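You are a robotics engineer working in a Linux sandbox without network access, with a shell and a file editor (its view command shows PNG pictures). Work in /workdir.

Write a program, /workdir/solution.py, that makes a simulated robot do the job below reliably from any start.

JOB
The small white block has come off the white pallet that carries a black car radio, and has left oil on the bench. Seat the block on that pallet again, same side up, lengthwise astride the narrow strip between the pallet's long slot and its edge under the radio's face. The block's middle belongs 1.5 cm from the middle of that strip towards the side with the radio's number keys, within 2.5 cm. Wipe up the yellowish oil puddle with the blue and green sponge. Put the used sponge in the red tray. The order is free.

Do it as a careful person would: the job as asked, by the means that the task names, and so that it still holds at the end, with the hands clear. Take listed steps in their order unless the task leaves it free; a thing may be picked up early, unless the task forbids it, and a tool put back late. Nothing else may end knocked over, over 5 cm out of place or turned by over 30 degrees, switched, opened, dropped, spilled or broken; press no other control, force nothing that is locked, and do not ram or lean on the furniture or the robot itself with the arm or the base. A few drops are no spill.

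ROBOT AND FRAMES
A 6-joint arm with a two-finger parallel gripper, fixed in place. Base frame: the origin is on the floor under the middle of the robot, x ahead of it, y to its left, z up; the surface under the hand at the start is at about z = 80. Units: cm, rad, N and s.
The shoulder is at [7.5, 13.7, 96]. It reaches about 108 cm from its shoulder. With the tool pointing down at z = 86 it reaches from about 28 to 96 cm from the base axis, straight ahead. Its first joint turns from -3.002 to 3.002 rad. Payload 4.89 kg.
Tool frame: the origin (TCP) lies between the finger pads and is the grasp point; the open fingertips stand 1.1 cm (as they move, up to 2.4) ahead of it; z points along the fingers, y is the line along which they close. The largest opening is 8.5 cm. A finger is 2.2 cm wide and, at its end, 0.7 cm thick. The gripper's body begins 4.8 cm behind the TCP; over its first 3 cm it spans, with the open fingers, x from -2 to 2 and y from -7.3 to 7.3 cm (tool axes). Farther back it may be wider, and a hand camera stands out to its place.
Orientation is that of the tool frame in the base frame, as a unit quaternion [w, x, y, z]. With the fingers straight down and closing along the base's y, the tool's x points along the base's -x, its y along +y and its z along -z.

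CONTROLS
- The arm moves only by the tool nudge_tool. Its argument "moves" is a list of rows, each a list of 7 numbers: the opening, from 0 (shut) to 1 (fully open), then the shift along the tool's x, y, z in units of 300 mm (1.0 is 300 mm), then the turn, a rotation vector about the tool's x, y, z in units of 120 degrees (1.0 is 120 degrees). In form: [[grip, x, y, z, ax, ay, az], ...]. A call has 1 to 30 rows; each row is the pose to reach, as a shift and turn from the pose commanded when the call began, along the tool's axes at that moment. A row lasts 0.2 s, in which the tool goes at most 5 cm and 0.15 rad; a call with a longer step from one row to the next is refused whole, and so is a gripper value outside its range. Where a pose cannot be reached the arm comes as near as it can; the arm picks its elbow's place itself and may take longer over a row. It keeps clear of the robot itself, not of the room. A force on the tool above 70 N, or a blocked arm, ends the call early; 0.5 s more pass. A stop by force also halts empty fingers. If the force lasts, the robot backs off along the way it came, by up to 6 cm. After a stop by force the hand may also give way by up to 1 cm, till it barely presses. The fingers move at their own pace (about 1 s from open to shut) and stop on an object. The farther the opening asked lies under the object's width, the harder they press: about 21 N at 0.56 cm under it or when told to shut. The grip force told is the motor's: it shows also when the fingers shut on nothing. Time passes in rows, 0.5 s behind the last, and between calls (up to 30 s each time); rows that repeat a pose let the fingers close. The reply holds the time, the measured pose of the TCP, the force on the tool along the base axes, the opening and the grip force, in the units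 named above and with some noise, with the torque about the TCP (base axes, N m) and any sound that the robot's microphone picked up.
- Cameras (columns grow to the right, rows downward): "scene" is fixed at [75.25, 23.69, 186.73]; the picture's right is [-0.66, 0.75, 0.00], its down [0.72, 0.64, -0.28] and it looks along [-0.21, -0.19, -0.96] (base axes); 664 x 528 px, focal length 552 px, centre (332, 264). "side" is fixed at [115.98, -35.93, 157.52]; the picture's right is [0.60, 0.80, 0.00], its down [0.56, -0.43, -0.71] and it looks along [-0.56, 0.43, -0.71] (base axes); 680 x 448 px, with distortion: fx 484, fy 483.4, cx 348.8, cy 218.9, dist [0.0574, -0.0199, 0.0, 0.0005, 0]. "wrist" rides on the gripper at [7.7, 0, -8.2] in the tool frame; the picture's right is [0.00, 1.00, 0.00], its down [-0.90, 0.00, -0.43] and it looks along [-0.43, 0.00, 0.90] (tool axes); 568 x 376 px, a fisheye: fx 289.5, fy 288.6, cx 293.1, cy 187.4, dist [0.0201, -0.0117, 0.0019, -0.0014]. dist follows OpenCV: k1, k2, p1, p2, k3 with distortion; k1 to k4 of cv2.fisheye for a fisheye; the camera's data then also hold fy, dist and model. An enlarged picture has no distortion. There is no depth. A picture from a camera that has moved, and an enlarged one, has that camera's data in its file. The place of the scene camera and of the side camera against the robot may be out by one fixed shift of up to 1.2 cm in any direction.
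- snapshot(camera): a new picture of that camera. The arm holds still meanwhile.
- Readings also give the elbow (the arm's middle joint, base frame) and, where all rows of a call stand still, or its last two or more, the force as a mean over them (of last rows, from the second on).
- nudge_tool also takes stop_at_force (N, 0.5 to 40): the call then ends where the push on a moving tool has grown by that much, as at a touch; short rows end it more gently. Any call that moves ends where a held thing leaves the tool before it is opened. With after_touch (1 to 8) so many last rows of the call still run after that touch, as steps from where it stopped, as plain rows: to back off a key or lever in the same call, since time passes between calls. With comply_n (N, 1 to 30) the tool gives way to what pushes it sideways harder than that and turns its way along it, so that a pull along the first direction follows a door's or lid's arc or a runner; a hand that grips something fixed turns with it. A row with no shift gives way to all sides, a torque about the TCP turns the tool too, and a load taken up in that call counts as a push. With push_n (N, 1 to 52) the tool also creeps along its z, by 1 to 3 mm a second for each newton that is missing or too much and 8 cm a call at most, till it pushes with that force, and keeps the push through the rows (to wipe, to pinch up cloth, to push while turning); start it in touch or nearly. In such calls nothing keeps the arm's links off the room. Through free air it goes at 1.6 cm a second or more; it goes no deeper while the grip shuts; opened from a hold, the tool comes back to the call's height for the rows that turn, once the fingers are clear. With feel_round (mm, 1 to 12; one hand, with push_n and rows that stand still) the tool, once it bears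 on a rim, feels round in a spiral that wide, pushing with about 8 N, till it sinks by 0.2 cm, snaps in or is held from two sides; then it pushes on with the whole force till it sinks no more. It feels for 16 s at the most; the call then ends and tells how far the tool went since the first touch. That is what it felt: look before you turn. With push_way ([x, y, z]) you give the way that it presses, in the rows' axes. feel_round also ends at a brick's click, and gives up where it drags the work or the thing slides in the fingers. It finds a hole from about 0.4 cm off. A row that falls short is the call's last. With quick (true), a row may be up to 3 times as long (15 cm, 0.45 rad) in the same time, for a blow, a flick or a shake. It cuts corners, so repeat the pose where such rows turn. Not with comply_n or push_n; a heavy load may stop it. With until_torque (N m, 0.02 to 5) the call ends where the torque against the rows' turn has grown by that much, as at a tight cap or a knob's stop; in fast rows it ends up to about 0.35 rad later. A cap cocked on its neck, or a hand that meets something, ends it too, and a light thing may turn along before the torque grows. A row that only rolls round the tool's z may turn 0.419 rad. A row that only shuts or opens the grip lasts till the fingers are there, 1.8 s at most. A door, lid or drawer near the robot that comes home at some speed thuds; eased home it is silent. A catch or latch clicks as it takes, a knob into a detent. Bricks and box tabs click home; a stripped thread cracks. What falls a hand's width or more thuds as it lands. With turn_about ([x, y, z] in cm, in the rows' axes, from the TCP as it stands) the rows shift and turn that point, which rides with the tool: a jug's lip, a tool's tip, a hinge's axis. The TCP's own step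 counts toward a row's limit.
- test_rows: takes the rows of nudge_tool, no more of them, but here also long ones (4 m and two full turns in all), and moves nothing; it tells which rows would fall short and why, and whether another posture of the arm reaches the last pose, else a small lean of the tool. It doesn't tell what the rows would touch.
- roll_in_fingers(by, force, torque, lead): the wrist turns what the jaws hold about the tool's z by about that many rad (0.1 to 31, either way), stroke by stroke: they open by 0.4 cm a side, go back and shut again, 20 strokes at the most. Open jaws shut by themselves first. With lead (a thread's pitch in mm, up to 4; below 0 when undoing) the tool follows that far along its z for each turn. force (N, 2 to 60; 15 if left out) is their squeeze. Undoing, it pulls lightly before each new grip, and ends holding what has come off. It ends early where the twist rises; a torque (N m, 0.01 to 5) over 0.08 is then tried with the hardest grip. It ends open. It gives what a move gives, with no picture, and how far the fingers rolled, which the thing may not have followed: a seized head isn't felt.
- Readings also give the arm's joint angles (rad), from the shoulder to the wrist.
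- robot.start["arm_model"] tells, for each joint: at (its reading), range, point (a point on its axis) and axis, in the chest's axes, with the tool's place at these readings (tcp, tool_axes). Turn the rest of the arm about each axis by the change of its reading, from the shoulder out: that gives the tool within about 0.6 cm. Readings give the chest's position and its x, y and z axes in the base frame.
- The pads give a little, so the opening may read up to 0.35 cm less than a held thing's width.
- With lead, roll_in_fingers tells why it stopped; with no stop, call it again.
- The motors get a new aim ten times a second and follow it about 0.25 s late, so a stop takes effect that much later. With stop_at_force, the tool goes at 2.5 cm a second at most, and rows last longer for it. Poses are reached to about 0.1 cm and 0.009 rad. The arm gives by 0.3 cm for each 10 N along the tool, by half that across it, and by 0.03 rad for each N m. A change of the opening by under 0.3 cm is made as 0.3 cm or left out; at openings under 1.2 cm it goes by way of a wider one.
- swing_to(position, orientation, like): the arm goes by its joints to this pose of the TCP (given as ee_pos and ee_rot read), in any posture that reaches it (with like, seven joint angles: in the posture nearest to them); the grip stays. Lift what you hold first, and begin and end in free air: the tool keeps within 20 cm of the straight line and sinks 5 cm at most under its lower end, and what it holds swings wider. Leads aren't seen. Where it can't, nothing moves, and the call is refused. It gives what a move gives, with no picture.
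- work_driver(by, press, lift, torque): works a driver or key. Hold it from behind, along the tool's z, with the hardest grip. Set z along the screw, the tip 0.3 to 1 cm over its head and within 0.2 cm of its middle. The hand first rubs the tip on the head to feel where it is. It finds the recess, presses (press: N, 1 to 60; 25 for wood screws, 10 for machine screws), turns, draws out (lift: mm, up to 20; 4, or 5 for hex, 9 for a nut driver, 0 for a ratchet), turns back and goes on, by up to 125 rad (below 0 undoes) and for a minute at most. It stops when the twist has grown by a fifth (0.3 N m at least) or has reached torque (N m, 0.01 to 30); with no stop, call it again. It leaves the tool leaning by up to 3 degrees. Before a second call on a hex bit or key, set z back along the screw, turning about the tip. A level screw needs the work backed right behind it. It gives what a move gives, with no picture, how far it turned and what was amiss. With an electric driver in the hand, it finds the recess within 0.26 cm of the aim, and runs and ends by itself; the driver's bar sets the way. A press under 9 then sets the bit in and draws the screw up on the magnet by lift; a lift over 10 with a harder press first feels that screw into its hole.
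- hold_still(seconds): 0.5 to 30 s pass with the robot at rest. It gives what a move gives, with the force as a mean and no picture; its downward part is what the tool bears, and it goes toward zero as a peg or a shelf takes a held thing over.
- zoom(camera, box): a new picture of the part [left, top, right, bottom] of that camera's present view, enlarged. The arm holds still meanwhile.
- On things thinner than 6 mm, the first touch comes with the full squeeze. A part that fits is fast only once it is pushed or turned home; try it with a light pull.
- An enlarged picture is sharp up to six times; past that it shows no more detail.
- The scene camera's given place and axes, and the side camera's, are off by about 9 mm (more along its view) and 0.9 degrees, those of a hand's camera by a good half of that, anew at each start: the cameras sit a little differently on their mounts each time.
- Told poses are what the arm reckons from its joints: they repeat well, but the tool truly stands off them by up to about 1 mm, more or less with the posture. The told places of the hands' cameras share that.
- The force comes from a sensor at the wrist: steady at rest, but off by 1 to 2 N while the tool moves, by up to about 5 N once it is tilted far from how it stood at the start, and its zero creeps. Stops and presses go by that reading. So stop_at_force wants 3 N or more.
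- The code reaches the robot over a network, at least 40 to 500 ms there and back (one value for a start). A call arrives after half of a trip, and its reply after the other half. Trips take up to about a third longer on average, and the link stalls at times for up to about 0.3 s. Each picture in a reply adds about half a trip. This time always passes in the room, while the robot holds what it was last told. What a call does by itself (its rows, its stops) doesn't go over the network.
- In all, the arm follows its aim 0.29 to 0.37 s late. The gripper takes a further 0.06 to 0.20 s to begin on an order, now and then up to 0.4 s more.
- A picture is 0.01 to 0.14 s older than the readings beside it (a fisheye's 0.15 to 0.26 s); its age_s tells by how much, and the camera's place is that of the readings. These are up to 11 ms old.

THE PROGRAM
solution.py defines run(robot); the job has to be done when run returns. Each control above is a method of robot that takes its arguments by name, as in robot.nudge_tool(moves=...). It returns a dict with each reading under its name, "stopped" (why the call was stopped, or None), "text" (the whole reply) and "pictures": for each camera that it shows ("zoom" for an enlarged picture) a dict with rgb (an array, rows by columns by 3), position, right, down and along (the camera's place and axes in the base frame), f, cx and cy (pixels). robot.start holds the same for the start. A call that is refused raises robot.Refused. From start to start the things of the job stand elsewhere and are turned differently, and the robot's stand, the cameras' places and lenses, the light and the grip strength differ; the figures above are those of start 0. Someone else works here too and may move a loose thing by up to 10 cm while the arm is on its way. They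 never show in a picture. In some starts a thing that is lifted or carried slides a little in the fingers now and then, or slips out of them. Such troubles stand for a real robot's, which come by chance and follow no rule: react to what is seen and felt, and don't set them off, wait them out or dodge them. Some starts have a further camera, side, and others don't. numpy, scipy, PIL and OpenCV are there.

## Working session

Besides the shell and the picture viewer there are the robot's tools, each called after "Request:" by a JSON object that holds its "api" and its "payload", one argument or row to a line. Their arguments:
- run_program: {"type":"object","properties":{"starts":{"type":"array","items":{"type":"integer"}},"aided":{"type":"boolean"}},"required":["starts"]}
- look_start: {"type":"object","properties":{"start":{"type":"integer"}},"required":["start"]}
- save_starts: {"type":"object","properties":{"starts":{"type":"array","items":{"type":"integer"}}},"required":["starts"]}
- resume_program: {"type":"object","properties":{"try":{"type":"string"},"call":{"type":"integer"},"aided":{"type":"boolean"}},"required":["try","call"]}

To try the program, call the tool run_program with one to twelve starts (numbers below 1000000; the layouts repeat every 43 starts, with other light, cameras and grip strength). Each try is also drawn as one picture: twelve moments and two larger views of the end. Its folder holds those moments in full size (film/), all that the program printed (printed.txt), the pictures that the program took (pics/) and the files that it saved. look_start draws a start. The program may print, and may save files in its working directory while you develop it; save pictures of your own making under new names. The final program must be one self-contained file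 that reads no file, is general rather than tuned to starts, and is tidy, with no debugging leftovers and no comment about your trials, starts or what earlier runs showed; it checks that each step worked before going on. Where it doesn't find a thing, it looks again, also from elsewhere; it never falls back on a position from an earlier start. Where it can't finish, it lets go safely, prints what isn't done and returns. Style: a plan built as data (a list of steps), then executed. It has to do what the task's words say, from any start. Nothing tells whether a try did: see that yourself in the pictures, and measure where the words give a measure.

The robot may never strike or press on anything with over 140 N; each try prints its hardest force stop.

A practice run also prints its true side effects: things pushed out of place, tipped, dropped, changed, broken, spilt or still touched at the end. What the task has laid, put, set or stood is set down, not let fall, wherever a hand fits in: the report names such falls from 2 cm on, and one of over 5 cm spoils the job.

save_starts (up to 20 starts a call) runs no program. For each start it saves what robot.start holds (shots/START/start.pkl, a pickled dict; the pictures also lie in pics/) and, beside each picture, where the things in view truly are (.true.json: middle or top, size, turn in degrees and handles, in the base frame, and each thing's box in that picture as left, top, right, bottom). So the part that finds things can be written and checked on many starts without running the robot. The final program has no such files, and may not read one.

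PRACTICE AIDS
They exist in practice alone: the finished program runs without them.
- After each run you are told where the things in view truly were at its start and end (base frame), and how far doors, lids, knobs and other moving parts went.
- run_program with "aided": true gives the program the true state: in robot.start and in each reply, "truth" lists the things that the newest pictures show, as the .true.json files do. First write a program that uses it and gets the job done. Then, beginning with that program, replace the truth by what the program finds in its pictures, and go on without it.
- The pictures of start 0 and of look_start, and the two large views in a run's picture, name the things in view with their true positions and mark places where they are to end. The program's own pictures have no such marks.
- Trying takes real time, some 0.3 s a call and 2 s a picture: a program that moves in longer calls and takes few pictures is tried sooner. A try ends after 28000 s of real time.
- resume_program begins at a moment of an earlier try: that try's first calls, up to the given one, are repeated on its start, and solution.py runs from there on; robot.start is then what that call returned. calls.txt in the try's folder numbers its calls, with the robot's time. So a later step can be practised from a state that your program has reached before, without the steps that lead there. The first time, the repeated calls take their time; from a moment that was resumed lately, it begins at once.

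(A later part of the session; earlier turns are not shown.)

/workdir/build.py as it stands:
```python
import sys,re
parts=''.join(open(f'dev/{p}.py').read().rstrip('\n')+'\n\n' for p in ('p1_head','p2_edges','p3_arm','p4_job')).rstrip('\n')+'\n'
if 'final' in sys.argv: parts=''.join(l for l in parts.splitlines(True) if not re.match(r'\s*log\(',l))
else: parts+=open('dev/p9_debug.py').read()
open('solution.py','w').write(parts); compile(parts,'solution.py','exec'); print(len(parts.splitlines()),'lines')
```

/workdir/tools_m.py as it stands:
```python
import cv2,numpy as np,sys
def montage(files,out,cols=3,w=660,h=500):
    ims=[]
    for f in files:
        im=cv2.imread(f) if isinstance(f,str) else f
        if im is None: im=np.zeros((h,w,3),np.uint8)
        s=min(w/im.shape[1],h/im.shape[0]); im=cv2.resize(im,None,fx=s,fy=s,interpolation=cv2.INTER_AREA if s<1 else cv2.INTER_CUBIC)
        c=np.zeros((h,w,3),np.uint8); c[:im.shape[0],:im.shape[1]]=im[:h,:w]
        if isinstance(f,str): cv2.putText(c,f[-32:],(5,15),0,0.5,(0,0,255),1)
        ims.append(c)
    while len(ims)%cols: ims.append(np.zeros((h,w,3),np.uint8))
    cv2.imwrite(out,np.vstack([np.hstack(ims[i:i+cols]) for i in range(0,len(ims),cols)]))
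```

Request:
{"api": "run_program", "payload": {
  "starts": [63,65,67,70,72,74,76,78,81,83,85,155]
}}

```text
start 63: the program ran to its end; ended at 195 s after 123 calls; force stops 0; side effects: none; picture: runs/028_start63/film.png
truly, at the start (base frame, cm): small white edge block middle [76.1, -8.3, 80.9], turned -108.0 degrees; pallet front edge top [90.7, 16.8, 80.0], turned -45.0 degrees; sponge middle [42.3, 10.5, 81.6]; reject tray middle [78.6, -35.2, 82.7], turned -19.0 degrees; label printer plug middle [37.0, 46.2, 86.2], turned -45.0 degrees; printer lid middle [17.7, 40.3, 88.2], turned to -0.0 degrees (shut 0.0, open 110.0); blue print button middle [14.4, 32.8, 87.7], slid to -0.0 (shut 0.0, open 0.2); scan button middle [46.9, 28.8, 82.6], slid to -0.0 (shut 0.0, open 0.2); yellow code scanner middle [47.7, 27.9, 81.3], turned -45.0 degrees; label printer cord middle [30.6, 44.2, 80.8]; label printer middle [15.3, 37.9, 83.9], turned -45.0 degrees
truly, at the end (base frame, cm): small white edge block middle [90.9, 16.7, 80.9], turned -45.0 degrees; pallet front edge top [90.7, 16.8, 80.0], turned -45.0 degrees; sponge middle [78.4, -35.1, 82.0]; reject tray middle [78.6, -35.2, 82.7], turned -20.0 degrees; screwdriver bit middle [91.9, -18.8, 83.1], turned to -0.0 degrees (shut 0.0, open 360.0); screwdriver chuck middle [93.7, -20.6, 83.1], slid to -0.0 (shut 0.0, open 0.3); steel screw dish middle [96.9, -11.3, 80.9], turned -45.0 degrees; radio number one key middle [99.3, 15.7, 92.1], slid to -0.0 (shut 0.0, open 0.1); radio eject key middle [100.6, 14.9, 93.6], slid to -0.0 (shut 0.0, open 0.1); radio upper right soft key middle [97.6, 16.8, 90.2], slid to -0.0 (shut 0.0, open 0.1); radio number four key middle [99.2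, 15.5, 90.8], slid to -0.0 (shut 0.0, open 0.1); radio number two key middle [100.5, 14.7, 92.1], slid to -0.0 (shut 0.0, open 0.1); radio upper left soft key middle [88.9, 25.5, 90.2], slid to -0.0 (shut 0.0, open 0.1); radio power key middle [87.0, 28.5, 93.6], slid to -0.0 (shut 0.0, open 0.1); radio am key middle [87.4, 27.6, 92.0], slid to -0.0 (shut 0.0, open 0.1); radio number five key middle [100.3, 14.6, 90.8], slid to -0.0 (shut 0.0, open 0.1)
truly, parts that move: printer lid turns from 0 (shut) to 110 (open) degrees: -0 at the start, -0 to -0 on the way, -0 at the end; blue print button slides from 0 (shut) to 2 (open) mm: -0 at the start, -0 to -0 on the way, -0 at the end; scan button slides from 0 (shut) to 2 (open) mm: -0 at the start, -0 to -0 on the way, -0 at the end; radio power key slides from 0 (shut) to 1 (open) mm: -0 at the start, -0 to -0 on the way, -0 at the end; radio am key slides from 0 (shut) to 1 (open) mm: -0 at the start, -0 to -0 on the way, -0 at the end; radio upper left soft key slides from 0 (shut) to 1 (open) mm: -0 at the start, -0 to -0 on the way, -0 at the end; radio fm key slides from 0 (shut) to 1 (open) mm: -0 at the start, -0 to -0 on the way, -0 at the end; radio disc key slides from 0 (shut) to 1 (open) mm: -0 at the start, -0 to -0 on the way, -0 at the end
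setback: the block is no longer where it was
done: the pallet is found and measured
done: the block is seated on the pallet
done: the oil is wiped up
done: the sponge is laid in the red tray
done: the block is in its seat at the end
done: the hand is clear of the work

start 65: the program ran to its end; ended at 222 s after 106 calls; force stops 0; side effects: none; picture: runs/028_start65/film.png
truly, at the start (base frame, cm): small white edge block middle [62.5, 37.4, 80.9], turned 129.0 degrees; pallet front edge top [57.3, 71.0, 80.0], turned 0.0 degrees; sponge middle [30.0, 57.4, 81.6]; reject tray middle [89.8, 30.6, 82.7], turned -5.0 degrees
truly, at the end (base frame, cm): small white edge block middle [57.5, 71.1, 80.9], turned 0.0 degrees; pallet front edge top [57.3, 71.0, 80.0], turned 0.0 degrees; sponge middle [89.4, 30.5, 82.0]; reject tray middle [89.6, 30.6, 82.7], turned -5.0 degrees; screwdriver bit middle [83.2, 46.7, 83.1], turned to -0.0 degrees (shut 0.0, open 360.0); screwdriver chuck middle [85.8, 46.7, 83.1], slid to -0.0 (shut 0.0, open 0.3); radio number one key middle [64.2, 76.3, 92.1], slid to -0.0 (shut 0.0, open 0.1); radio eject key middle [65.7, 76.7, 93.6], slid to -0.0 (shut 0.0, open 0.1); steel screw dish middle [81.5, 55.5, 80.9], turned 0.0 degrees; radio upper right soft key middle [62.2, 75.9, 90.2], slid to -0.0 (shut 0.0, open 0.1); radio number four key middle [64.2, 76.1, 90.8], slid to -0.0 (shut 0.0, open 0.1); radio number two key middle [65.7, 76.4, 92.1], slid to -0.0 (shut 0.0, open 0.1); radio upper left soft key middle [49.9, 75.9, 90.2], slid to -0.0 (shut 0.0, open 0.1); radio power key middle [46.4, 76.7, 93.6], slid to -0.0 (shut 0.0, open 0.1); radio am key middle [47.3, 76.3, 92.0], slid to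 -0.0 (shut 0.0, open 0.1); radio number five key middle [65.7, 76.3, 90.8], slid to -0.0 (shut 0.0, open 0.1)
truly, parts that move: radio number one key slides from 0 (shut) to 1 (open) mm: -0 at the start, -0 to -0 on the way, -0 at the end; radio eject key slides from 0 (shut) to 1 (open) mm: -0 at the start, -0 to -0 on the way, -0 at the end; radio power key slides from 0 (shut) to 1 (open) mm: -0 at the start, -0 to -0 on the way, -0 at the end; radio upper right soft key slides from 0 (shut) to 1 (open) mm: -0 at the start, -0 to -0 on the way, -0 at the end; radio am key slides from 0 (shut) to 1 (open) mm: -0 at the start, -0 to -0 on the way, -0 at the end; radio upper left soft key slides from 0 (shut) to 1 (open) mm: -0 at the start, -0 to -0 on the way, -0 at the end; radio number two key slides from 0 (shut) to 1 (open) mm: -0 at the start, -0 to -0 on the way, -0 at the end; radio number four key slides from 0 (shut) to 1 (open) mm: -0 at the start, -0 to -0 on the way, -0 at the end
done: the pallet is found and measured
done: the block is seated on the pallet
done: the oil is wiped up
done: the sponge is laid in the red tray
done: the block is in its seat at the end
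done: the hand is clear of the work

start 67: the program ran to its end; ended at 171 s after 102 calls; force stops 0; side effects: none; picture: runs/028_start67/film.png
truly, at the start (base frame, cm): small white edge block middle [84.0, -3.1, 80.9], turned -11.0 degrees; pallet front edge top [94.3, 13.3, 80.0], turned -45.0 degrees; sponge middle [66.1, 22.6, 81.7]; reject tray middle [74.9, -29.7, 82.7], turned 116.0 degrees
truly, at the end (base frame, cm): small white edge block middle [94.4, 13.3, 80.9], turned -45.0 degrees; pallet front edge top [94.3, 13.3, 80.0], turned -45.0 degrees; sponge middle [74.9, -30.0, 82.0]; reject tray middle [74.9, -29.7, 82.7], turned 116.0 degrees; screwdriver bit middle [95.4, -22.3, 83.1], turned to -0.0 degrees (shut 0.0, open 360.0); screwdriver chuck middle [97.2, -24.1, 83.1], slid to -0.0 (shut 0.0, open 0.3); radio number one key middle [102.8, 12.2, 92.1], slid to -0.0 (shut 0.0, open 0.1); steel screw dish middle [100.4, -14.8, 80.9], turned -45.0 degrees; radio eject key middle [104.2, 11.4, 93.6], slid to -0.0 (shut 0.0, open 0.1); radio upper right soft key middle [101.1, 13.3, 90.2], slid to -0.0 (shut 0.0, open 0.1); radio number four key middle [102.7, 12.0, 90.8], slid to -0.0 (shut 0.0, open 0.1); radio number two key middle [104.0, 11.2, 92.1], slid to -0.0 (shut 0.0, open 0.1); radio upper left soft key middle [92.4, 22.0, 90.2], slid to -0.0 (shut 0.0, open 0.1); radio power key middle [90.5, 25.0, 93.6], slid to -0.0 (shut 0.0, open 0.1); radio number five key middle [103.9, 11.1, 90.8], slid to -0.0 (shut 0.0, open 0.1); radio number seven key middle [102.6, 11.9, 89.5], slid to -0.0 (shut 0.0, open 0.1)
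truly, parts that move: radio power key slides from 0 (shut) to 1 (open) mm: -0 at the start, -0 to -0 on the way, -0 at the end; radio am key slides from 0 (shut) to 1 (open) mm: -0 at the start, -0 to -0 on the way, -0 at the end; radio upper left soft key slides from 0 (shut) to 1 (open) mm: -0 at the start, -0 to -0 on the way, -0 at the end; radio fm key slides from 0 (shut) to 1 (open) mm: -0 at the start, -0 to -0 on the way, -0 at the end; radio disc key slides from 0 (shut) to 1 (open) mm: -0 at the start, -0 to -0 on the way, -0 at the end; radio aux key slides from 0 (shut) to 1 (open) mm: -0 at the start, -0 to -0 on the way, -0 at the end; radio lower left soft key slides from 0 (shut) to 1 (open) mm: -0 at the start, -0 to -0 on the way, -0 at the end; radio test key slides from 0 (shut) to 1 (open) mm: -0 at the start, -0 to -0 on the way, -0 at the end
done: the pallet is found and measured
done: the block is seated on the pallet
done: the oil is wiped up
done: the sponge is laid in the red tray
done: the block is in its seat at the end
done: the hand is clear of the work

start 70: the program ran to its end; ended at 168 s after 103 calls; force stops 0; side effects: none; picture: runs/028_start70/film.png
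truly, at the start (base frame, cm): small white edge block middle [76.3, -0.3, 80.9], turned 27.0 degrees; pallet front edge top [90.7, 23.9, 80.0], turned -45.0 degrees; sponge middle [45.7, 1.1, 81.6]; reject tray middle [76.2, -22.7, 82.7], turned -98.0 degrees; scan button middle [46.9, 35.9, 82.6], slid to -0.0 (shut 0.0, open 0.2); yellow code scanner middle [47.7, 35.0, 81.3], turned -45.0 degrees
truly, at the end (base frame, cm): small white edge block middle [90.9, 23.8, 80.9], turned -45.0 degrees; pallet front edge top [90.7, 23.9, 80.0], turned -45.0 degrees; sponge middle [76.1, -22.7, 82.0]; reject tray middle [76.2, -22.7, 82.7], turned -98.0 degrees; screwdriver bit middle [91.9, -11.7, 83.1], turned to -0.0 degrees (shut 0.0, open 360.0); screwdriver chuck middle [93.7, -13.5, 83.1], slid to -0.0 (shut 0.0, open 0.3); radio number one key middle [99.3, 22.8, 92.1], slid to -0.0 (shut 0.0, open 0.1); steel screw dish middle [96.9, -4.2, 80.9], turned -45.0 degrees; radio eject key middle [100.6, 22.0, 93.6], slid to -0.0 (shut 0.0, open 0.1); radio upper right soft key middle [97.6, 23.9, 90.2], slid to -0.0 (shut 0.0, open 0.1); radio number four key middle [99.2, 22.6, 90.8], slid to -0.0 (shut 0.0, open 0.1); radio number two key middle [100.5, 21.8, 92.1], slid to -0.0 (shut 0.0, open 0.1); radio upper left soft key middle [88.9, 32.6, 90.2], slid to -0.0 (shut 0.0, open 0.1); radio number five key middle [100.3, 21.7, 90.8], slid to -0.0 (shut 0.0, open 0.1); radio power key middle [87.0, 35.6, 93.6], slid to -0.0 (shut 0.0, open 0.1); radio number seven key middle [99.0, 22.5, 89.5], slid to -0.0 (shut 0.0, open 0.1)
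truly, parts that move: scan button slides from 0 (shut) to 2 (open) mm: -0 at the start, -0 to -0 on the way, -0 at the end; radio power key slides from 0 (shut) to 1 (open) mm: -0 at the start, -0 to -0 on the way, -0 at the end; radio am key slides from 0 (shut) to 1 (open) mm: -0 at the start, -0 to -0 on the way, -0 at the end; radio upper left soft key slides from 0 (shut) to 1 (open) mm: -0 at the start, -0 to -0 on the way, -0 at the end; radio fm key slides from 0 (shut) to 1 (open) mm: -0 at the start, -0 to -0 on the way, -0 at the end; radio disc key slides from 0 (shut) to 1 (open) mm: -0 at the start, -0 to -0 on the way, -0 at the end; radio number one key slides from 0 (shut) to 1 (open) mm: -0 at the start, -0 to -0 on the way, -0 at the end; radio eject key slides from 0 (shut) to 1 (open) mm: -0 at the start, -0 to -0 on the way, -0 at the end
done: the pallet is found and measured
done: the block is seated on the pallet
done: the oil is wiped up
done: the sponge is laid in the red tray
done: the block is in its seat at the end
done: the hand is clear of the work

start 72: the program ran to its end; ended at 240 s after 146 calls; force stops 0; side effects: none; picture: runs/028_start72/film.png
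truly, at the start (base frame, cm): small white edge block middle [87.2, -9.1, 80.9], turned 112.0 degrees; pallet front edge top [94.3, 13.3, 80.0], turned -45.0 degrees; sponge middle [46.6, 6.0, 81.6]; reject tray middle [77.4, -27.7, 82.7], turned 33.0 degrees
truly, at the end (base frame, cm): small white edge block middle [94.4, 13.3, 80.9], turned -46.0 degrees; pallet front edge top [94.3, 13.3, 80.0], turned -45.0 degrees; sponge middle [77.1, -27.8, 82.0]; reject tray middle [77.4, -27.7, 82.7], turned 33.0 degrees; screwdriver bit middle [95.4, -22.3, 83.1], turned to -0.0 degrees (shut 0.0, open 360.0); screwdriver chuck middle [97.2, -24.1, 83.1], slid to -0.0 (shut 0.0, open 0.3); radio number one key middle [102.8, 12.2, 92.1], slid to -0.0 (shut 0.0, open 0.1); radio eject key middle [104.2, 11.4, 93.6], slid to -0.0 (shut 0.0, open 0.1); radio upper right soft key middle [101.1, 13.3, 90.2], slid to -0.0 (shut 0.0, open 0.1); steel screw dish middle [100.4, -14.8, 80.9], turned -45.0 degrees; radio number four key middle [102.7, 12.0, 90.8], slid to -0.0 (shut 0.0, open 0.1); radio number two key middle [104.0, 11.2, 92.1], slid to -0.0 (shut 0.0, open 0.1); radio upper left soft key middle [92.4, 22.0, 90.2], slid to -0.0 (shut 0.0, open 0.1); radio power key middle [90.5, 25.0, 93.6], slid to -0.0 (shut 0.0, open 0.1); radio am key middle [91.0, 24.1, 92.0], slid to -0.0 (shut 0.0, open 0.1); radio number five key middle [103.9, 11.1, 90.8], slid to -0.0 (shut 0.0, open 0.1)
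truly, parts that move: radio power key slides from 0 (shut) to 1 (open) mm: -0 at the start, -0 to -0 on the way, -0 at the end; radio am key slides from 0 (shut) to 1 (open) mm: -0 at the start, -0 to -0 on the way, -0 at the end; radio upper left soft key slides from 0 (shut) to 1 (open) mm: -0 at the start, -0 to -0 on the way, -0 at the end; radio fm key slides from 0 (shut) to 1 (open) mm: -0 at the start, -0 to -0 on the way, -0 at the end; radio disc key slides from 0 (shut) to 1 (open) mm: -0 at the start, -0 to -0 on the way, -0 at the end; radio number one key slides from 0 (shut) to 1 (open) mm: -0 at the start, -0 to -0 on the way, -0 at the end; radio eject key slides from 0 (shut) to 1 (open) mm: -0 at the start, -0 to -0 on the way, -0 at the end; radio upper right soft key slides from 0 (shut) to 1 (open) mm: -0 at the start, -0 to -0 on the way, -0 at the end
setback: the block is no longer where it was
done: the pallet is found and measured
done: the block is seated on the pallet
done: the oil is wiped up
done: the sponge is laid in the red tray
done: the block is in its seat at the end
done: the hand is clear of the work

start 74: the program ran to its end; ended at 284 s after 150 calls; force stops 0; side effects: none; picture: runs/028_start74/film.png
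truly, at the start (base frame, cm): small white edge block middle [85.6, 7.8, 80.9], turned 173.0 degrees; pallet front edge top [94.2, 20.3, 80.0], turned -45.0 degrees; sponge middle [50.8, 3.8, 81.6]; reject tray middle [83.2, -22.7, 82.7], turned 134.0 degrees
truly, at the end (base frame, cm): small white edge block middle [94.4, 20.3, 80.9], turned -45.0 degrees; pallet front edge top [94.2, 20.3, 80.0], turned -45.0 degrees; sponge middle [83.2, -22.7, 82.0]; reject tray middle [83.2, -22.7, 82.7], turned 134.0 degrees; screwdriver bit middle [95.4, -15.2, 83.1], turned to -0.0 degrees (shut 0.0, open 360.0); screwdriver chuck middle [97.2, -17.0, 83.1], slid to -0.0 (shut 0.0, open 0.3); radio number one key middle [102.8, 19.2, 92.1], slid to -0.0 (shut 0.0, open 0.1); radio eject key middle [104.2, 18.4, 93.6], slid to -0.0 (shut 0.0, open 0.1); radio upper right soft key middle [101.1, 20.4, 90.2], slid to -0.0 (shut 0.0, open 0.1); steel screw dish middle [100.4, -7.7, 80.9], turned -45.0 degrees; radio number two key middle [104.0, 18.3, 92.1], slid to -0.0 (shut 0.0, open 0.1); radio upper left soft key middle [92.4, 29.1, 90.2], slid to -0.0 (shut 0.0, open 0.1); radio power key middle [90.5, 32.1, 93.6], slid to -0.0 (shut 0.0, open 0.1); radio am key middle [91.0, 31.1, 92.0], slid to -0.0 (shut 0.0, open 0.1); radio number five key middle [103.9, 18.1, 90.8], slid to -0.0 (shut 0.0, open 0.1); radio lower right soft key middle [100.9, 20.2, 88.1], slid to -0.0 (shut 0.0, open 0.1)
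truly, parts that move: radio power key slides from 0 (shut) to 1 (open) mm: -0 at the start, -0 to -0 on the way, -0 at the end; radio am key slides from 0 (shut) to 1 (open) mm: -0 at the start, -0 to -0 on the way, -0 at the end; radio upper left soft key slides from 0 (shut) to 1 (open) mm: -0 at the start, -0 to -0 on the way, -0 at the end; radio fm key slides from 0 (shut) to 1 (open) mm: -0 at the start, -0 to -0 on the way, -0 at the end; radio disc key slides from 0 (shut) to 1 (open) mm: -0 at the start, -0 to -0 on the way, -0 at the end; radio number one key slides from 0 (shut) to 1 (open) mm: -0 at the start, -0 to -0 on the way, -0 at the end; radio eject key slides from 0 (shut) to 1 (open) mm: -0 at the start, -0 to -0 on the way, -0 at the end; radio aux key slides from 0 (shut) to 1 (open) mm: -0 at the start, -0 to -0 on the way, -0 at the end
setback: the thing slipped out of the fingers
setback: the thing slipped out of the fingers
done: the pallet is found and measured
done: the block is seated on the pallet
done: the oil is wiped up
done: the sponge is laid in the red tray
done: the block is in its seat at the end
done: the hand is clear of the work

start 76: the program ran to its end; ended at 216 s after 128 calls; force stops 0; side effects: none; picture: runs/028_start76/film.png
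truly, at the start (base frame, cm): small white edge block middle [82.7, -2.8, 80.9], turned -55.0 degrees; pallet front edge top [94.3, 20.3, 80.0], turned -45.0 degrees; sponge middle [60.1, 13.2, 81.6]; reject tray middle [76.9, -13.9, 82.7], turned 137.0 degrees; scan button middle [50.4, 32.3, 82.6], slid to -0.0 (shut 0.0, open 0.2); yellow code scanner middle [51.3, 31.5, 81.3], turned -45.0 degrees
truly, at the end (base frame, cm): small white edge block middle [94.6, 20.1, 80.9], turned -45.0 degrees; pallet front edge top [94.3, 20.3, 80.0], turned -45.0 degrees; sponge middle [76.7, -13.9, 82.0]; reject tray middle [76.9, -13.9, 82.7], turned 137.0 degrees; screwdriver bit middle [95.4, -15.2, 83.1], turned to -0.0 degrees (shut 0.0, open 360.0); screwdriver chuck middle [97.2, -17.0, 83.1], slid to -0.0 (shut 0.0, open 0.3); radio number one key middle [102.8, 19.2, 92.1], slid to -0.0 (shut 0.0, open 0.1); radio eject key middle [104.2, 18.4, 93.6], slid to -0.0 (shut 0.0, open 0.1); radio upper right soft key middle [101.1, 20.3, 90.2], slid to -0.0 (shut 0.0, open 0.1); steel screw dish middle [100.4, -7.8, 80.9], turned -45.0 degrees; radio number four key middle [102.7, 19.1, 90.8], slid to -0.0 (shut 0.0, open 0.1); radio number two key middle [104.0, 18.2, 92.1], slid to -0.0 (shut 0.0, open 0.1); radio upper left soft key middle [92.4, 29.0, 90.2], slid to -0.0 (shut 0.0, open 0.1); radio power key middle [90.5, 32.0, 93.6], slid to -0.0 (shut 0.0, open 0.1); radio am key middle [91.0, 31.1, 92.0], slid to -0.0 (shut 0.0, open 0.1); radio number five key middle [103.9, 18.1, 90.8], slid to -0.0 (shut 0.0, open 0.1)
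truly, parts that move: scan button slides from 0 (shut) to 2 (open) mm: -0 at the start, -0 to -0 on the way, -0 at the end; radio power key slides from 0 (shut) to 1 (open) mm: -0 at the start, -0 to -0 on the way, -0 at the end; radio eject key slides from 0 (shut) to 1 (open) mm: -0 at the start, -0 to -0 on the way, -0 at the end; radio am key slides from 0 (shut) to 1 (open) mm: -0 at the start, -0 to -0 on the way, -0 at the end; radio number one key slides from 0 (shut) to 1 (open) mm: -0 at the start, -0 to -0 on the way, -0 at the end; radio upper left soft key slides from 0 (shut) to 1 (open) mm: -0 at the start, -0 to -0 on the way, -0 at the end; radio upper right soft key slides from 0 (shut) to 1 (open) mm: -0 at the start, -0 to -0 on the way, -0 at the end; radio number two key slides from 0 (shut) to 1 (open) mm: -0 at the start, -0 to -0 on the way, -0 at the end
done: the pallet is found and measured
done: the block is seated on the pallet
done: the oil is wiped up
done: the sponge is laid in the red tray
done: the block is in its seat at the end
done: the hand is clear of the work

start 78: the program ran to its end; ended at 259 s after 129 calls; force stops 0; side effects: none; picture: runs/028_start78/film.png
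truly, at the start (base frame, cm): small white edge block middle [89.0, 5.2, 80.9], turned 111.0 degrees; pallet front edge top [94.3, 20.3, 80.0], turned -45.0 degrees; sponge middle [40.4, 12.2, 81.6]; reject tray middle [86.3, -37.9, 82.7], turned -163.0 degrees; scan button middle [50.4, 32.3, 82.6], slid to -0.0 (shut 0.0, open 0.2); yellow code scanner middle [51.3, 31.5, 81.3], turned -45.0 degrees; label printer plug middle [40.5, 49.7, 86.2], turned -45.0 degrees; label printer cord middle [34.1, 47.7, 80.8]; printer lid middle [21.2, 43.8, 88.2], turned to -0.0 degrees (shut 0.0, open 110.0); blue print button middle [18.0, 36.3, 87.7], slid to -0.0 (shut 0.0, open 0.2); radio fm key middle [89.7, 32.6, 92.0], slid to -0.0 (shut 0.0, open 0.1); radio power key middle [90.5, 32.0, 93.6], slid to -0.0 (shut 0.0, open 0.1); radio aux key middle [89.6, 32.5, 90.4], slid to -0.0 (shut 0.0, open 0.1); radio am key middle [91.0, 31.1, 92.0], slid to -0.0 (shut 0.0, open 0.1); radio mute key middle [89.4, 32.3, 88.8], slid to -0.0 (shut 0.0, open 0.1); radio disc key middle [90.8, 31.0, 90.4], slid to -0.0 (shut 0.0, open 0.1)
truly, at the end (base frame, cm): small white edge block middle [94.5, 20.3, 80.9], turned -46.0 degrees; pallet front edge top [94.3, 20.3, 80.0], turned -45.0 degrees; sponge middle [86.0, -38.0, 82.0]; reject tray middle [86.3, -37.9, 82.7], turned -163.0 degrees; screwdriver bit middle [95.4, -15.2, 83.1], turned to -0.0 degrees (shut 0.0, open 360.0); screwdriver chuck middle [97.2, -17.0, 83.1], slid to -0.0 (shut 0.0, open 0.3); radio eject key middle [104.2, 18.4, 93.6], slid to -0.0 (shut 0.0, open 0.1); steel screw dish middle [100.4, -7.8, 80.9], turned -45.0 degrees; radio upper left soft key middle [92.4, 29.0, 90.2], slid to -0.0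 (shut 0.0, open 0.1); radio power key middle [90.5, 32.0, 93.6], slid to -0.0 (shut 0.0, open 0.1); radio am key middle [91.0, 31.1, 92.0], slid to -0.0 (shut 0.0, open 0.1); radio number three key middle [105.2, 17.3, 92.1], slid to -0.0 (shut 0.0, open 0.1); radio disc key middle [90.8, 31.0, 90.4], slid to -0.0 (shut 0.0, open 0.1); radio lower left soft key middle [92.2, 28.8, 88.1], slid to -0.0 (shut 0.0, open 0.1); radio number six key middle [105.0, 17.2, 90.7], slid to -0.0 (shut 0.0, open 0.1); radio fm key middle [89.7, 32.6, 92.0], slid to -0.0 (shut 0.0, open 0.1)
truly, parts that move: scan button slides from 0 (shut) to 2 (open) mm: -0 at the start, -0 to -0 on the way, -0 at the end; printer lid turns from 0 (shut) to 110 (open) degrees: -0 at the start, -0 to -0 on the way, -0 at the end; blue print button slides from 0 (shut) to 2 (open) mm: -0 at the start, -0 to -0 on the way, -0 at the end; radio fm key slides from 0 (shut) to 1 (open) mm: -0 at the start, -0 to -0 on the way, -0 at the end; radio power key slides from 0 (shut) to 1 (open) mm: -0 at the start, -0 to -0 on the way, -0 at the end; radio aux key slides from 0 (shut) to 1 (open) mm: -0 at the start, -0 to -0 on the way, -0 at the end; radio am key slides from 0 (shut) to 1 (open) mm: -0 at the start, -0 to -0 on the way, -0 at the end; radio mute key slides from 0 (shut) to 1 (open) mm: -0 at the start, -0 to -0 on the way, -0 at the end
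done: the pallet is found and measured
done: the block is seated on the pallet
done: the oil is wiped up
done: the sponge is laid in the red tray
done: the block is in its seat at the end
done: the hand is clear of the work

start 81: the program ran to its end; ended at 610 s after 395 calls; force stops 0; side effects: none; picture: runs/028_start81/film.png
truly, at the start (base frame, cm): small white edge block middle [52.2, 43.8, 80.9], turned 164.0 degrees; pallet front edge top [47.3, 71.0, 80.0], turned 0.0 degrees; sponge middle [25.1, 54.9, 81.6]; reject tray middle [56.5, 53.8, 82.7], turned 100.0 degrees; scan button middle [7.8, 48.5, 82.6], slid to -0.0 (shut 0.0, open 0.2); yellow code scanner middle [9.0, 48.5, 81.3], turned 0.0 degrees
truly, at the end (base frame, cm): small white edge block middle [47.4, 71.1, 80.9], turned -1.0 degrees; pallet front edge top [47.3, 71.0, 80.0], turned 0.0 degrees; sponge middle [56.5, 53.8, 82.0]; reject tray middle [56.5, 53.8, 82.7], turned 100.0 degrees; screwdriver bit middle [73.2, 46.7, 83.1], turned to -0.0 degrees (shut 0.0, open 360.0); screwdriver chuck middle [75.8, 46.7, 83.1], slid to -0.0 (shut 0.0, open 0.3); pan head screw middle [71.9, 54.1, 80.7], turned -133.0 degrees; radio number one key middle [54.2, 76.3, 92.1], slid to -0.0 (shut 0.0, open 0.1); radio eject key middle [55.7, 76.7, 93.6], slid to -0.0 (shut 0.0, open 0.1); steel screw dish middle [71.5, 55.5, 80.9], turned 0.0 degrees; radio upper right soft key middle [52.2, 75.9, 90.2], slid to -0.0 (shut 0.0, open 0.1); pan head screw middle [72.1, 55.2, 80.7], turned 109.0 degrees; radio number four key middle [54.2, 76.1, 90.8], slid to -0.0 (shut 0.0, open 0.1); radio number two key middle [55.7, 76.4, 92.1], slid to -0.0 (shut 0.0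, open 0.1); radio upper left soft key middle [39.9, 75.9, 90.2], slid to -0.0 (shut 0.0, open 0.1); radio power key middle [36.4, 76.7, 93.6], slid to -0.0 (shut 0.0, open 0.1)
truly, parts that move: scan button slides from 0 (shut) to 2 (open) mm: -0 at the start, -0 to -0 on the way, -0 at the end; radio eject key slides from 0 (shut) to 1 (open) mm: -0 at the start, -0 to -0 on the way, -0 at the end; radio number one key slides from 0 (shut) to 1 (open) mm: -0 at the start, -0 to -0 on the way, -0 at the end; radio power key slides from 0 (shut) to 1 (open) mm: -0 at the start, -0 to -0 on the way, -0 at the end; radio upper right soft key slides from 0 (shut) to 1 (open) mm: -0 at the start, -0 to -0 on the way, -0 at the end; radio number two key slides from 0 (shut) to 1 (open) mm: -0 at the start, -0 to -0 on the way, -0 at the end; radio am key slides from 0 (shut) to 1 (open) mm: -0 at the start, -0 to -0 on the way, -0 at the end; radio number four key slides from 0 (shut) to 1 (open) mm: -0 at the start, -0 to -0 on the way, -0 at the end
done: the pallet is found and measured
NOT done: the block is seated on the pallet
done: the oil is wiped up
done: the sponge is laid in the red tray
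done: the block is in its seat at the end
done: the hand is clear of the work

start 83: the program ran to its end; ended at 177 s after 102 calls; force stops 0; side effects: none; picture: runs/028_start83/film.png
truly, at the start (base frame, cm): small white edge block middle [89.4, 4.7, 80.9], turned -37.0 degrees; pallet front edge top [90.7, 16.8, 80.0], turned -45.0 degrees; sponge middle [54.9, 13.2, 81.6]; reject tray middle [76.0, -20.0, 82.7], turned 143.0 degrees
truly, at the end (base frame, cm): small white edge block middle [90.9, 16.8, 80.9], turned -45.0 degrees; pallet front edge top [90.7, 16.8, 80.0], turned -45.0 degrees; sponge middle [76.0, -20.1, 82.0]; reject tray middle [76.0, -20.0, 82.7], turned 143.0 degrees; screwdriver bit middle [91.9, -18.7, 83.1], turned to -0.0 degrees (shut 0.0, open 360.0); screwdriver chuck middle [93.7, -20.5, 83.1], slid to -0.0 (shut 0.0, open 0.3); steel screw dish middle [96.9, -11.3, 80.9], turned -45.0 degrees; radio number one key middle [99.3, 15.7, 92.1], slid to -0.0 (shut 0.0, open 0.1); radio eject key middle [100.6, 14.9, 93.6], slid to -0.0 (shut 0.0, open 0.1); radio upper right soft key middle [97.6, 16.8, 90.2], slid to -0.0 (shut 0.0, open 0.1); radio number two key middle [100.5, 14.7, 92.1], slid to -0.0 (shut 0.0, open 0.1); radio upper left soft key middle [88.9, 25.5, 90.2], slid to -0.0 (shut 0.0, open 0.1); radio number three key middle [101.6, 13.8, 92.1], slid to -0.0 (shut 0.0, open 0.1); radio power key middle [87.0, 28.5, 93.6], slid to -0.0 (shut 0.0, open 0.1); radio lower right soft key middle [97.4, 16.6, 88.1], slid to -0.0 (shut 0.0, open 0.1); radio am key middle [87.4, 27.6, 92.0], slid to -0.0 (shut 0.0, open 0.1)
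truly, parts that move: radio power key slides from 0 (shut) to 1 (open) mm: -0 at the start, -0 to -0 on the way, -0 at the end; radio eject key slides from 0 (shut) to 1 (open) mm: -0 at the start, -0 to -0 on the way, -0 at the end; radio am key slides from 0 (shut) to 1 (open) mm: -0 at the start, -0 to -0 on the way, -0 at the end; radio number one key slides from 0 (shut) to 1 (open) mm: -0 at the start, -0 to -0 on the way, -0 at the end; radio upper left soft key slides from 0 (shut) to 1 (open) mm: -0 at the start, -0 to -0 on the way, -0 at the end; radio upper right soft key slides from 0 (shut) to 1 (open) mm: -0 at the start, -0 to -0 on the way, -0 at the end; radio number two key slides from 0 (shut) to 1 (open) mm: -0 at the start, -0 to -0 on the way, -0 at the end; radio fm key slides from 0 (shut) to 1 (open) mm: -0 at the start, -0 to -0 on the way, -0 at the end
done: the pallet is found and measured
done: the block is seated on the pallet
done: the oil is wiped up
done: the sponge is laid in the red tray
done: the block is in its seat at the end
done: the hand is clear of the work

start 85: the program ran to its end; ended at 178 s after 104 calls; force stops 0; side effects: none; picture: runs/028_start85/film.png
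truly, at the start (base frame, cm): small white edge block middle [75.9, -1.2, 80.9], turned 14.0 degrees; pallet front edge top [94.2, 20.3, 80.0], turned -45.0 degrees; sponge middle [61.3, 35.3, 81.6]; reject tray middle [82.2, -24.8, 82.7], turned 62.0 degrees; scan button middle [50.4, 32.3, 82.6], slid to -0.0 (shut 0.0, open 0.2); yellow code scanner middle [51.3, 31.5, 81.3], turned -45.0 degrees
truly, at the end (base frame, cm): small white edge block middle [94.5, 20.3, 80.9], turned -45.0 degrees; pallet front edge top [94.2, 20.3, 80.0], turned -45.0 degrees; sponge middle [82.3, -24.7, 82.0]; reject tray middle [82.2, -24.8, 82.7], turned 62.0 degrees; screwdriver bit middle [95.4, -15.2, 83.1], turned to -0.0 degrees (shut 0.0, open 360.0); pan head screw middle [98.8, -6.5, 80.7], turned 54.0 degrees; screwdriver chuck middle [97.2, -17.0, 83.1], slid to -0.0 (shut 0.0, open 0.3); pan head screw middle [99.1, -7.9, 80.7], turned -17.0 degrees; pan head screw middle [100.1, -5.5, 80.7], turned 106.0 degrees; pan head screw middle [99.9, -7.2, 80.7], turned -160.0 degrees; pan head screw middle [99.7, -9.0, 80.7], turned -178.0 degrees; radio number one key middle [102.8, 19.2, 92.1], slid to -0.0 (shut 0.0, open 0.1); radio eject key middle [104.2, 18.4, 93.6], slid to -0.0 (shut 0.0, open 0.1); radio upper right soft key middle [101.1, 20.4, 90.2], slid to -0.0 (shut 0.0, open 0.1); pan head screw middle [100.6, -6.4, 80.7], turned -23.0 degrees; steel screw dish middle [100.4, -7.7, 80.9], turned -45.0 degrees
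truly, parts that move: scan button slides from 0 (shut) to 2 (open) mm: -0 at the start, -0 to -0 on the way, -0 at the end; radio power key slides from 0 (shut) to 1 (open) mm: -0 at the start, -0 to -0 on the way, -0 at the end; radio am key slides from 0 (shut) to 1 (open) mm: -0 at the start, -0 to -0 on the way, -0 at the end; radio upper left soft key slides from 0 (shut) to 1 (open) mm: -0 at the start, -0 to -0 on the way, -0 at the end; radio fm key slides from 0 (shut) to 1 (open) mm: -0 at the start, -0 to -0 on the way, -0 at the end; radio disc key slides from 0 (shut) to 1 (open) mm: -0 at the start, -0 to -0 on the way, -0 at the end; radio number one key slides from 0 (shut) to 1 (open) mm: -0 at the start, -0 to -0 on the way, -0 at the end; radio eject key slides from 0 (shut) to 1 (open) mm: -0 at the start, -0 to -0 on the way, -0 at the end
done: the pallet is found and measured
done: the block is seated on the pallet
done: the oil is wiped up
done: the sponge is laid in the red tray
done: the block is in its seat at the end
done: the hand is clear of the work

start 155: the program ran to its end; ended at 247 s after 146 calls; force stops 0; side effects: none; picture: runs/028_start155/film.png
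truly, at the start (base frame, cm): small white edge block middle [98.0, 2.7, 80.9], turned -6.0 degrees; pallet front edge top [97.8, 16.8, 80.0], turned -45.0 degrees; sponge middle [75.4, 20.3, 81.7]; reject tray middle [85.8, -33.7, 82.7], turned 119.0 degrees
truly, at the end (base frame, cm): small white edge block middle [98.0, 16.8, 80.9], turned -45.0 degrees; pallet front edge top [97.8, 16.8, 80.0], turned -45.0 degrees; sponge middle [85.8, -33.7, 82.0]; reject tray middle [85.8, -33.7, 82.7], turned 119.0 degrees; screwdriver bit middle [99.0, -18.7, 83.1], turned to -0.0 degrees (shut 0.0, open 360.0); screwdriver chuck middle [100.8, -20.5, 83.1], slid to -0.0 (shut 0.0, open 0.3); radio number one key middle [106.4, 15.7, 92.1], slid to -0.0 (shut 0.0, open 0.1); radio eject key middle [107.7, 14.9, 93.6], slid to -0.0 (shut 0.0, open 0.1); radio upper right soft key middle [104.7, 16.8, 90.2], slid to -0.0 (shut 0.0, open 0.1); steel screw dish middle [103.9, -11.3, 80.9], turned -45.0 degrees; radio number four key middle [106.2, 15.6, 90.8], slid to -0.0 (shut 0.0, open 0.1); radio number two key middle [107.5, 14.7, 92.1], slid to -0.0 (shut 0.0, open 0.1); radio upper left soft key middle [96.0, 25.5, 90.2], slid to -0.0 (shut 0.0, open 0.1); radio power key middle [94.0, 28.5, 93.6], slid to -0.0 (shut 0.0, open 0.1); radio am key middle [94.5, 27.6, 92.0], slid to -0.0 (shut 0.0, open 0.1); radio number five key middle [107.4, 14.6, 90.8], slid to -0.0 (shut 0.0, open 0.1)
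truly, parts that move: radio power key slides from 0 (shut) to 1 (open) mm: -0 at the start, -0 to -0 on the way, -0 at the end; radio am key slides from 0 (shut) to 1 (open) mm: -0 at the start, -0 to -0 on the way, -0 at the end; radio upper left soft key slides from 0 (shut) to 1 (open) mm: -0 at the start, -0 to -0 on the way, -0 at the end; radio fm key slides from 0 (shut) to 1 (open) mm: -0 at the start, -0 to -0 on the way, -0 at the end; radio disc key slides from 0 (shut) to 1 (open) mm: -0 at the start, -0 to -0 on the way, -0 at the end; radio number one key slides from 0 (shut) to 1 (open) mm: -0 at the start, -0 to -0 on the way, -0 at the end; radio upper right soft key slides from 0 (shut) to 1 (open) mm: -0 at the start, -0 to -0 on the way, -0 at the end; radio lower left soft key slides from 0 (shut) to 1 (open) mm: -0 at the start, -0 to -0 on the way, -0 at the end
setback: the block is no longer where it was
done: the pallet is found and measured
done: the block is seated on the pallet
done: the oil is wiped up
done: the sponge is laid in the red tray
done: the block is in its seat at the end
done: the hand is clear of the work
```

View /workdir/runs/028_start81/film.png

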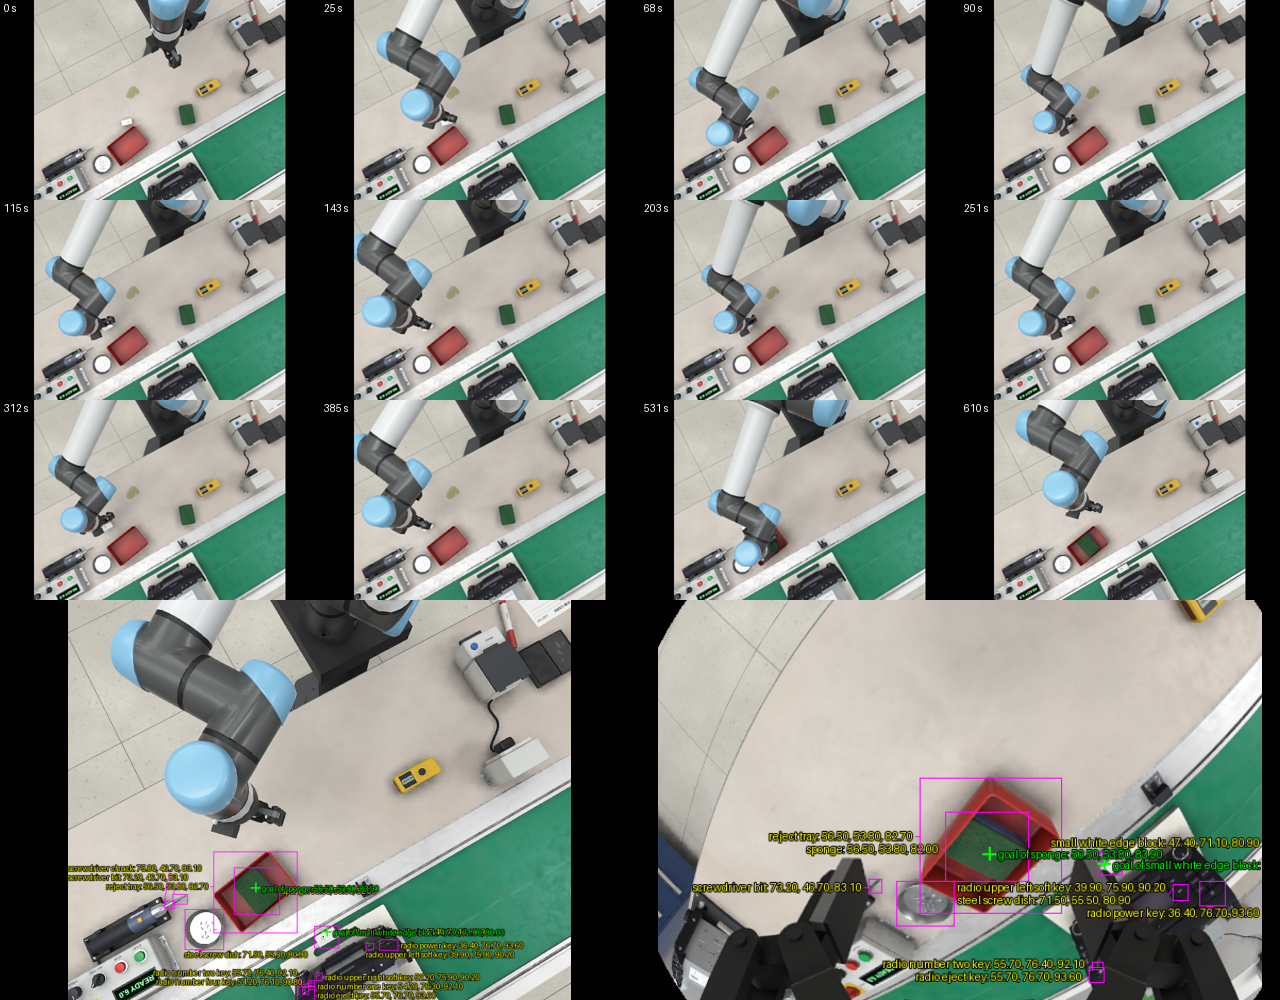

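```bash
cd /workdir && python3 build.py && cat show.py | head -30
```

```text
1615 lines
import sys,re,pickle,glob
sys.path.insert(0,'.')
from tools_m import montage
import cv2,numpy as np
r,_,s=sys.argv[1].partition('.'); d=glob.glob(f'runs/{int(r):03d}_start{s or "*"}')[0]
if len(sys.argv)>2 and sys.argv[2]=='p':
    ims=[]
    for n in sys.argv[3:]:
        p=list(pickle.load(open(f'{d}/p{int(n):02d}.pkl','rb'))['pictures'].values())[0]; im=np.ascontiguousarray(p['rgb'][...,::-1]); cv2.putText(im,n,(5,30),0,1,(0,0,255),2); ims.append(im)
    c=min(len(ims),3 if len(ims)<=9 else 4); montage(ims,'tmp/a.png',c,500 if c<4 else 420,500 if max(i.shape[0] for i in ims)>400 and c<4 else 420 if c==4 else 335)
else:
    for l in open(f'{d}/log.txt'):
        l=re.sub(r'np.float\d+\(([^)]*)\)',r'\1',l.rstrip()); l=l.replace("{'camera': 'wrist'}",'').replace('the force on the tool changed by as much as was asked; the commanded pose now lies on the row\'s line, as far along as the tool got','TOUCH').replace("'stop_at_force'",'g')
        l=re.sub(r"\{'camera': 'wrist', 'box': [^}]*\}",'',l).replace(', None, None','').replace("'small wh', ",'B').replace("'sponge', ",'S').replace("'reject t', ",'T')
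        if 'all' not in sys.argv: l=re.sub(r', \(S\[.*','',l) if 'zoom' in l else l
        if 'all' not in sys.argv and (re.match(r'choose (get|look).* 0\.\d+$',l) or l.startswith('jaws 8.5') or (l.startswith('move') and l.endswith('None') and 'push' not in l) or (l.startswith('   call') and l.endswith('[]'))): continue
        if l.strip() and ('all' in sys.argv or not l.startswith(('fits','others','pallet','choose look'))): print(l[:190])
```

Request:
{"api": "run_program", "payload": {
  "starts": [81],
  "aided": true
}}

```text
start 81: the program ran to its end; ended at 670 s after 439 calls; force stops 0; side effects: none; picture: runs/029_start81/film.png
truly, at the start (base frame, cm): small white edge block middle [52.2, 43.8, 80.9], turned 164.0 degrees; pallet front edge top [47.3, 71.0, 80.0], turned 0.0 degrees; sponge middle [25.1, 54.9, 81.6]; reject tray middle [56.5, 53.8, 82.7], turned 100.0 degrees; scan button middle [7.8, 48.5, 82.6], slid to -0.0 (shut 0.0, open 0.2); yellow code scanner middle [9.0, 48.5, 81.3], turned 0.0 degrees
truly, at the end (base frame, cm): small white edge block middle [61.4, 41.1, 80.9], turned 0.0 degrees; pallet front edge top [47.3, 71.0, 80.0], turned 0.0 degrees; sponge middle [46.5, 54.2, 82.0]; reject tray middle [46.6, 54.3, 82.7], turned 100.0 degrees; screwdriver bit middle [73.2, 46.7, 83.1], turned to -0.0 degrees (shut 0.0, open 360.0); screwdriver chuck middle [75.8, 46.7, 83.1], slid to -0.0 (shut 0.0, open 0.3); pan head screw middle [71.9, 54.1, 80.7], turned -133.0 degrees; radio number one key middle [54.2, 76.3, 92.1], slid to -0.0 (shut 0.0, open 0.1); radio eject key middle [55.7, 76.7, 93.6], slid to -0.0 (shut 0.0, open 0.1); steel screw dish middle [71.5, 55.5, 80.9], turned 0.0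 degrees; radio upper right soft key middle [52.2, 75.9, 90.2], slid to -0.0 (shut 0.0, open 0.1); pan head screw middle [72.1, 55.2, 80.7], turned 109.0 degrees; radio number four key middle [54.2, 76.1, 90.8], slid to -0.0 (shut 0.0, open 0.1); radio number two key middle [55.7, 76.4, 92.1], slid to -0.0 (shut 0.0, open 0.1); radio upper left soft key middle [39.9, 75.9, 90.2], slid to -0.0 (shut 0.0, open 0.1); radio power key middle [36.4, 76.7, 93.6], slid to -0.0 (shut 0.0, open 0.1)
truly, parts that move: scan button slides from 0 (shut) to 2 (open) mm: -0 at the start, -0 to -0 on the way, -0 at the end; radio eject key slides from 0 (shut) to 1 (open) mm: -0 at the start, -0 to -0 on the way, -0 at the end; radio number one key slides from 0 (shut) to 1 (open) mm: -0 at the start, -0 to -0 on the way, -0 at the end; radio power key slides from 0 (shut) to 1 (open) mm: -0 at the start, -0 to -0 on the way, -0 at the end; radio upper right soft key slides from 0 (shut) to 1 (open) mm: -0 at the start, -0 to -0 on the way, -0 at the end; radio number two key slides from 0 (shut) to 1 (open) mm: -0 at the start, -0 to -0 on the way, -0 at the end; radio am key slides from 0 (shut) to 1 (open) mm: -0 at the start, -0 to -0 on the way, -0 at the end; radio number four key slides from 0 (shut) to 1 (open) mm: -0 at the start, -0 to -0 on the way, -0 at the end
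done: the pallet is found and measured
NOT done: the block is seated on the pallet
done: the oil is wiped up
done: the sponge is laid in the red tray
NOT done: the block is in its seat at the end
done: the hand is clear of the work
```

```bash
cd /workdir && python3 show.py 29 | grep -vE '^(PIC|first look|two looks|jaws|hover|   call)' | head -50; python3 show.py 29 | grep -E "PIC.*T\[" | sed -E "s/(PIC [0-9]+ call [0-9]+).*(T\[[^]]*\]).*/\1 \2/" | uniq -f4 | head
```

```text
sighting spot_seats 0.84 [48.1 71.2 80. ]
mount [ 0.01 -0.3  -0.39] [-0.0059  0.0047  0.0063] [47.5  71.08 80.01] yaw 89.7 0.71
sighting spot_blocks 0.11 [52.8 44.2 81. ]
seated? -27.35 -4.81 -0.06 2.866
choose take the block 1.98
transfer 0.0 -0.12 [61.37 41.01 80.9 ] yaw -0.3 roll -0.0 pitch 0.0
move 9 [61.3  40.38 82.43] yaw 1.57 lean -0.13 side -0.00 5.0 20.0 {g: 4.0} stopped in row 8: TOUCH
set down at 0.0 [61.31 41.21 80.87] yaw -0.3 roll 0.1 pitch -0.1
seated? -29.95 -13.88 -0.01 0.005
choose take the block 1.51
transfer 3.14 0.0 [61.37 41.01 80.91] yaw -0.3 roll -0.2 pitch 0.0
move 9 [61.37 40.03 82.23] yaw -1.58 lean 0.00 side -0.01 5.0 18.0 {g: 4.0} stopped in row 9: TOUCH
set down at -0.05 [61.37 41.03 80.89] yaw -0.5 roll -0.4 pitch 0.4
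seated? -29.98 -13.96 -0.04 0.008
choose take the block 1.51
transfer 0.0 0.0 [61.37 41.01 80.9 ] yaw -0.3 roll -0.2 pitch 0.0
move 9 [61.34 40.03 82.23] yaw 1.57 lean 0.01 side 0.00 5.0 19.9 {g: 4.0} stopped in row 9: TOUCH
set down at -0.09 [61.34 40.97 80.91] yaw -0.3 roll -0.3 pitch 0.1
seated? -30.03 -13.89 -0.03 0.006
choose take the block 1.51
transfer 0.0 0.0 [61.37 41.01 80.91] yaw -0.3 roll -0.2 pitch 0.0
move 9 [61.41 40.1  82.23] yaw 1.57 lean 0.00 side 0.00 5.0 19.7 {g: 4.0} stopped in row 9: TOUCH
set down at -0.09 [61.41 40.99 80.84] yaw -0.1 roll -0.3 pitch 0.2
seated? -29.98 -13.98 -0.04 0.005
choose take the block 1.51
transfer 0.0 0.0 [61.37 41.01 80.91] yaw -0.3 roll -0.2 pitch 0.0
move 9 [61.39 40.05 82.29] yaw 1.57 lean -0.00 side -0.00 5.0 20.9 {g: 4.0} stopped in row 9: TOUCH
set down at -0.02 [61.39 41.01 80.92] yaw -0.2 roll 0.1 pitch -0.1
seated? -30.03 -13.94 -0.0 0.005
choose take the block 1.51
transfer 0.0 0.0 [61.37 41.01 80.91] yaw -0.3 roll -0.2 pitch 0.0
move 9 [61.37 40.1  82.28] yaw 1.57 lean -0.01 side -0.00 5.0 20.4 {g: 4.0} stopped in row 9: TOUCH
set down at -0.03 [61.37 41.04 80.87] yaw -0.2 roll -0.2 pitch -0.0
seated? -29.95 -13.93 -0.03 0.004
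choose take the block 1.51
transfer 0.0 0.0 [61.37 41.01 80.91] yaw -0.3 roll -0.2 pitch 0.0
move 9 [61.41 40.05 82.33] yaw 1.56 lean 0.00 side -0.00 5.0 19.8 {g: 4.0} stopped in row 8: TOUCH
set down at 0.05 [61.42 41.   80.9 ] yaw -0.4 roll -0.1 pitch -0.1
seated? -30.0 -13.98 -0.03 0.013
choose take the block 1.51
transfer 0.0 0.0 [61.37 41.01 80.9 ] yaw -0.3 roll -0.2 pitch 0.0
move 9 [61.35 40.08 82.27] yaw 1.57 lean 0.00 side -0.00 5.0 20.5 {g: 4.0} stopped in row 9: TOUCH
set down at -0.01 [61.35 41.   80.9 ] yaw -0.2 roll -0.3 pitch -0.1
seated? -30.0 -13.92 -0.02 0.004
choose take the block 1.51
transfer 0.0 0.0 [61.37 41.01 80.9 ] yaw -0.3 roll -0.2 pitch 0.0
move 9 [61.43 40.13 82.34] yaw 1.57 lean 0.01 side 0.00 5.0 20.0 {g: 4.0} stopped in row 9: TOUCH
set down at 0.06 [61.43 41.07 80.91] yaw -0.2 roll -0.7 pitch 0.2
seated? -29.94 -14.0 -0.04 0.004
choose take the block 1.51
PIC 5 call 15 T[56.5, 53.8, 82.7]
PIC 9 call 41 T[46.6, 54.3, 82.7]
```

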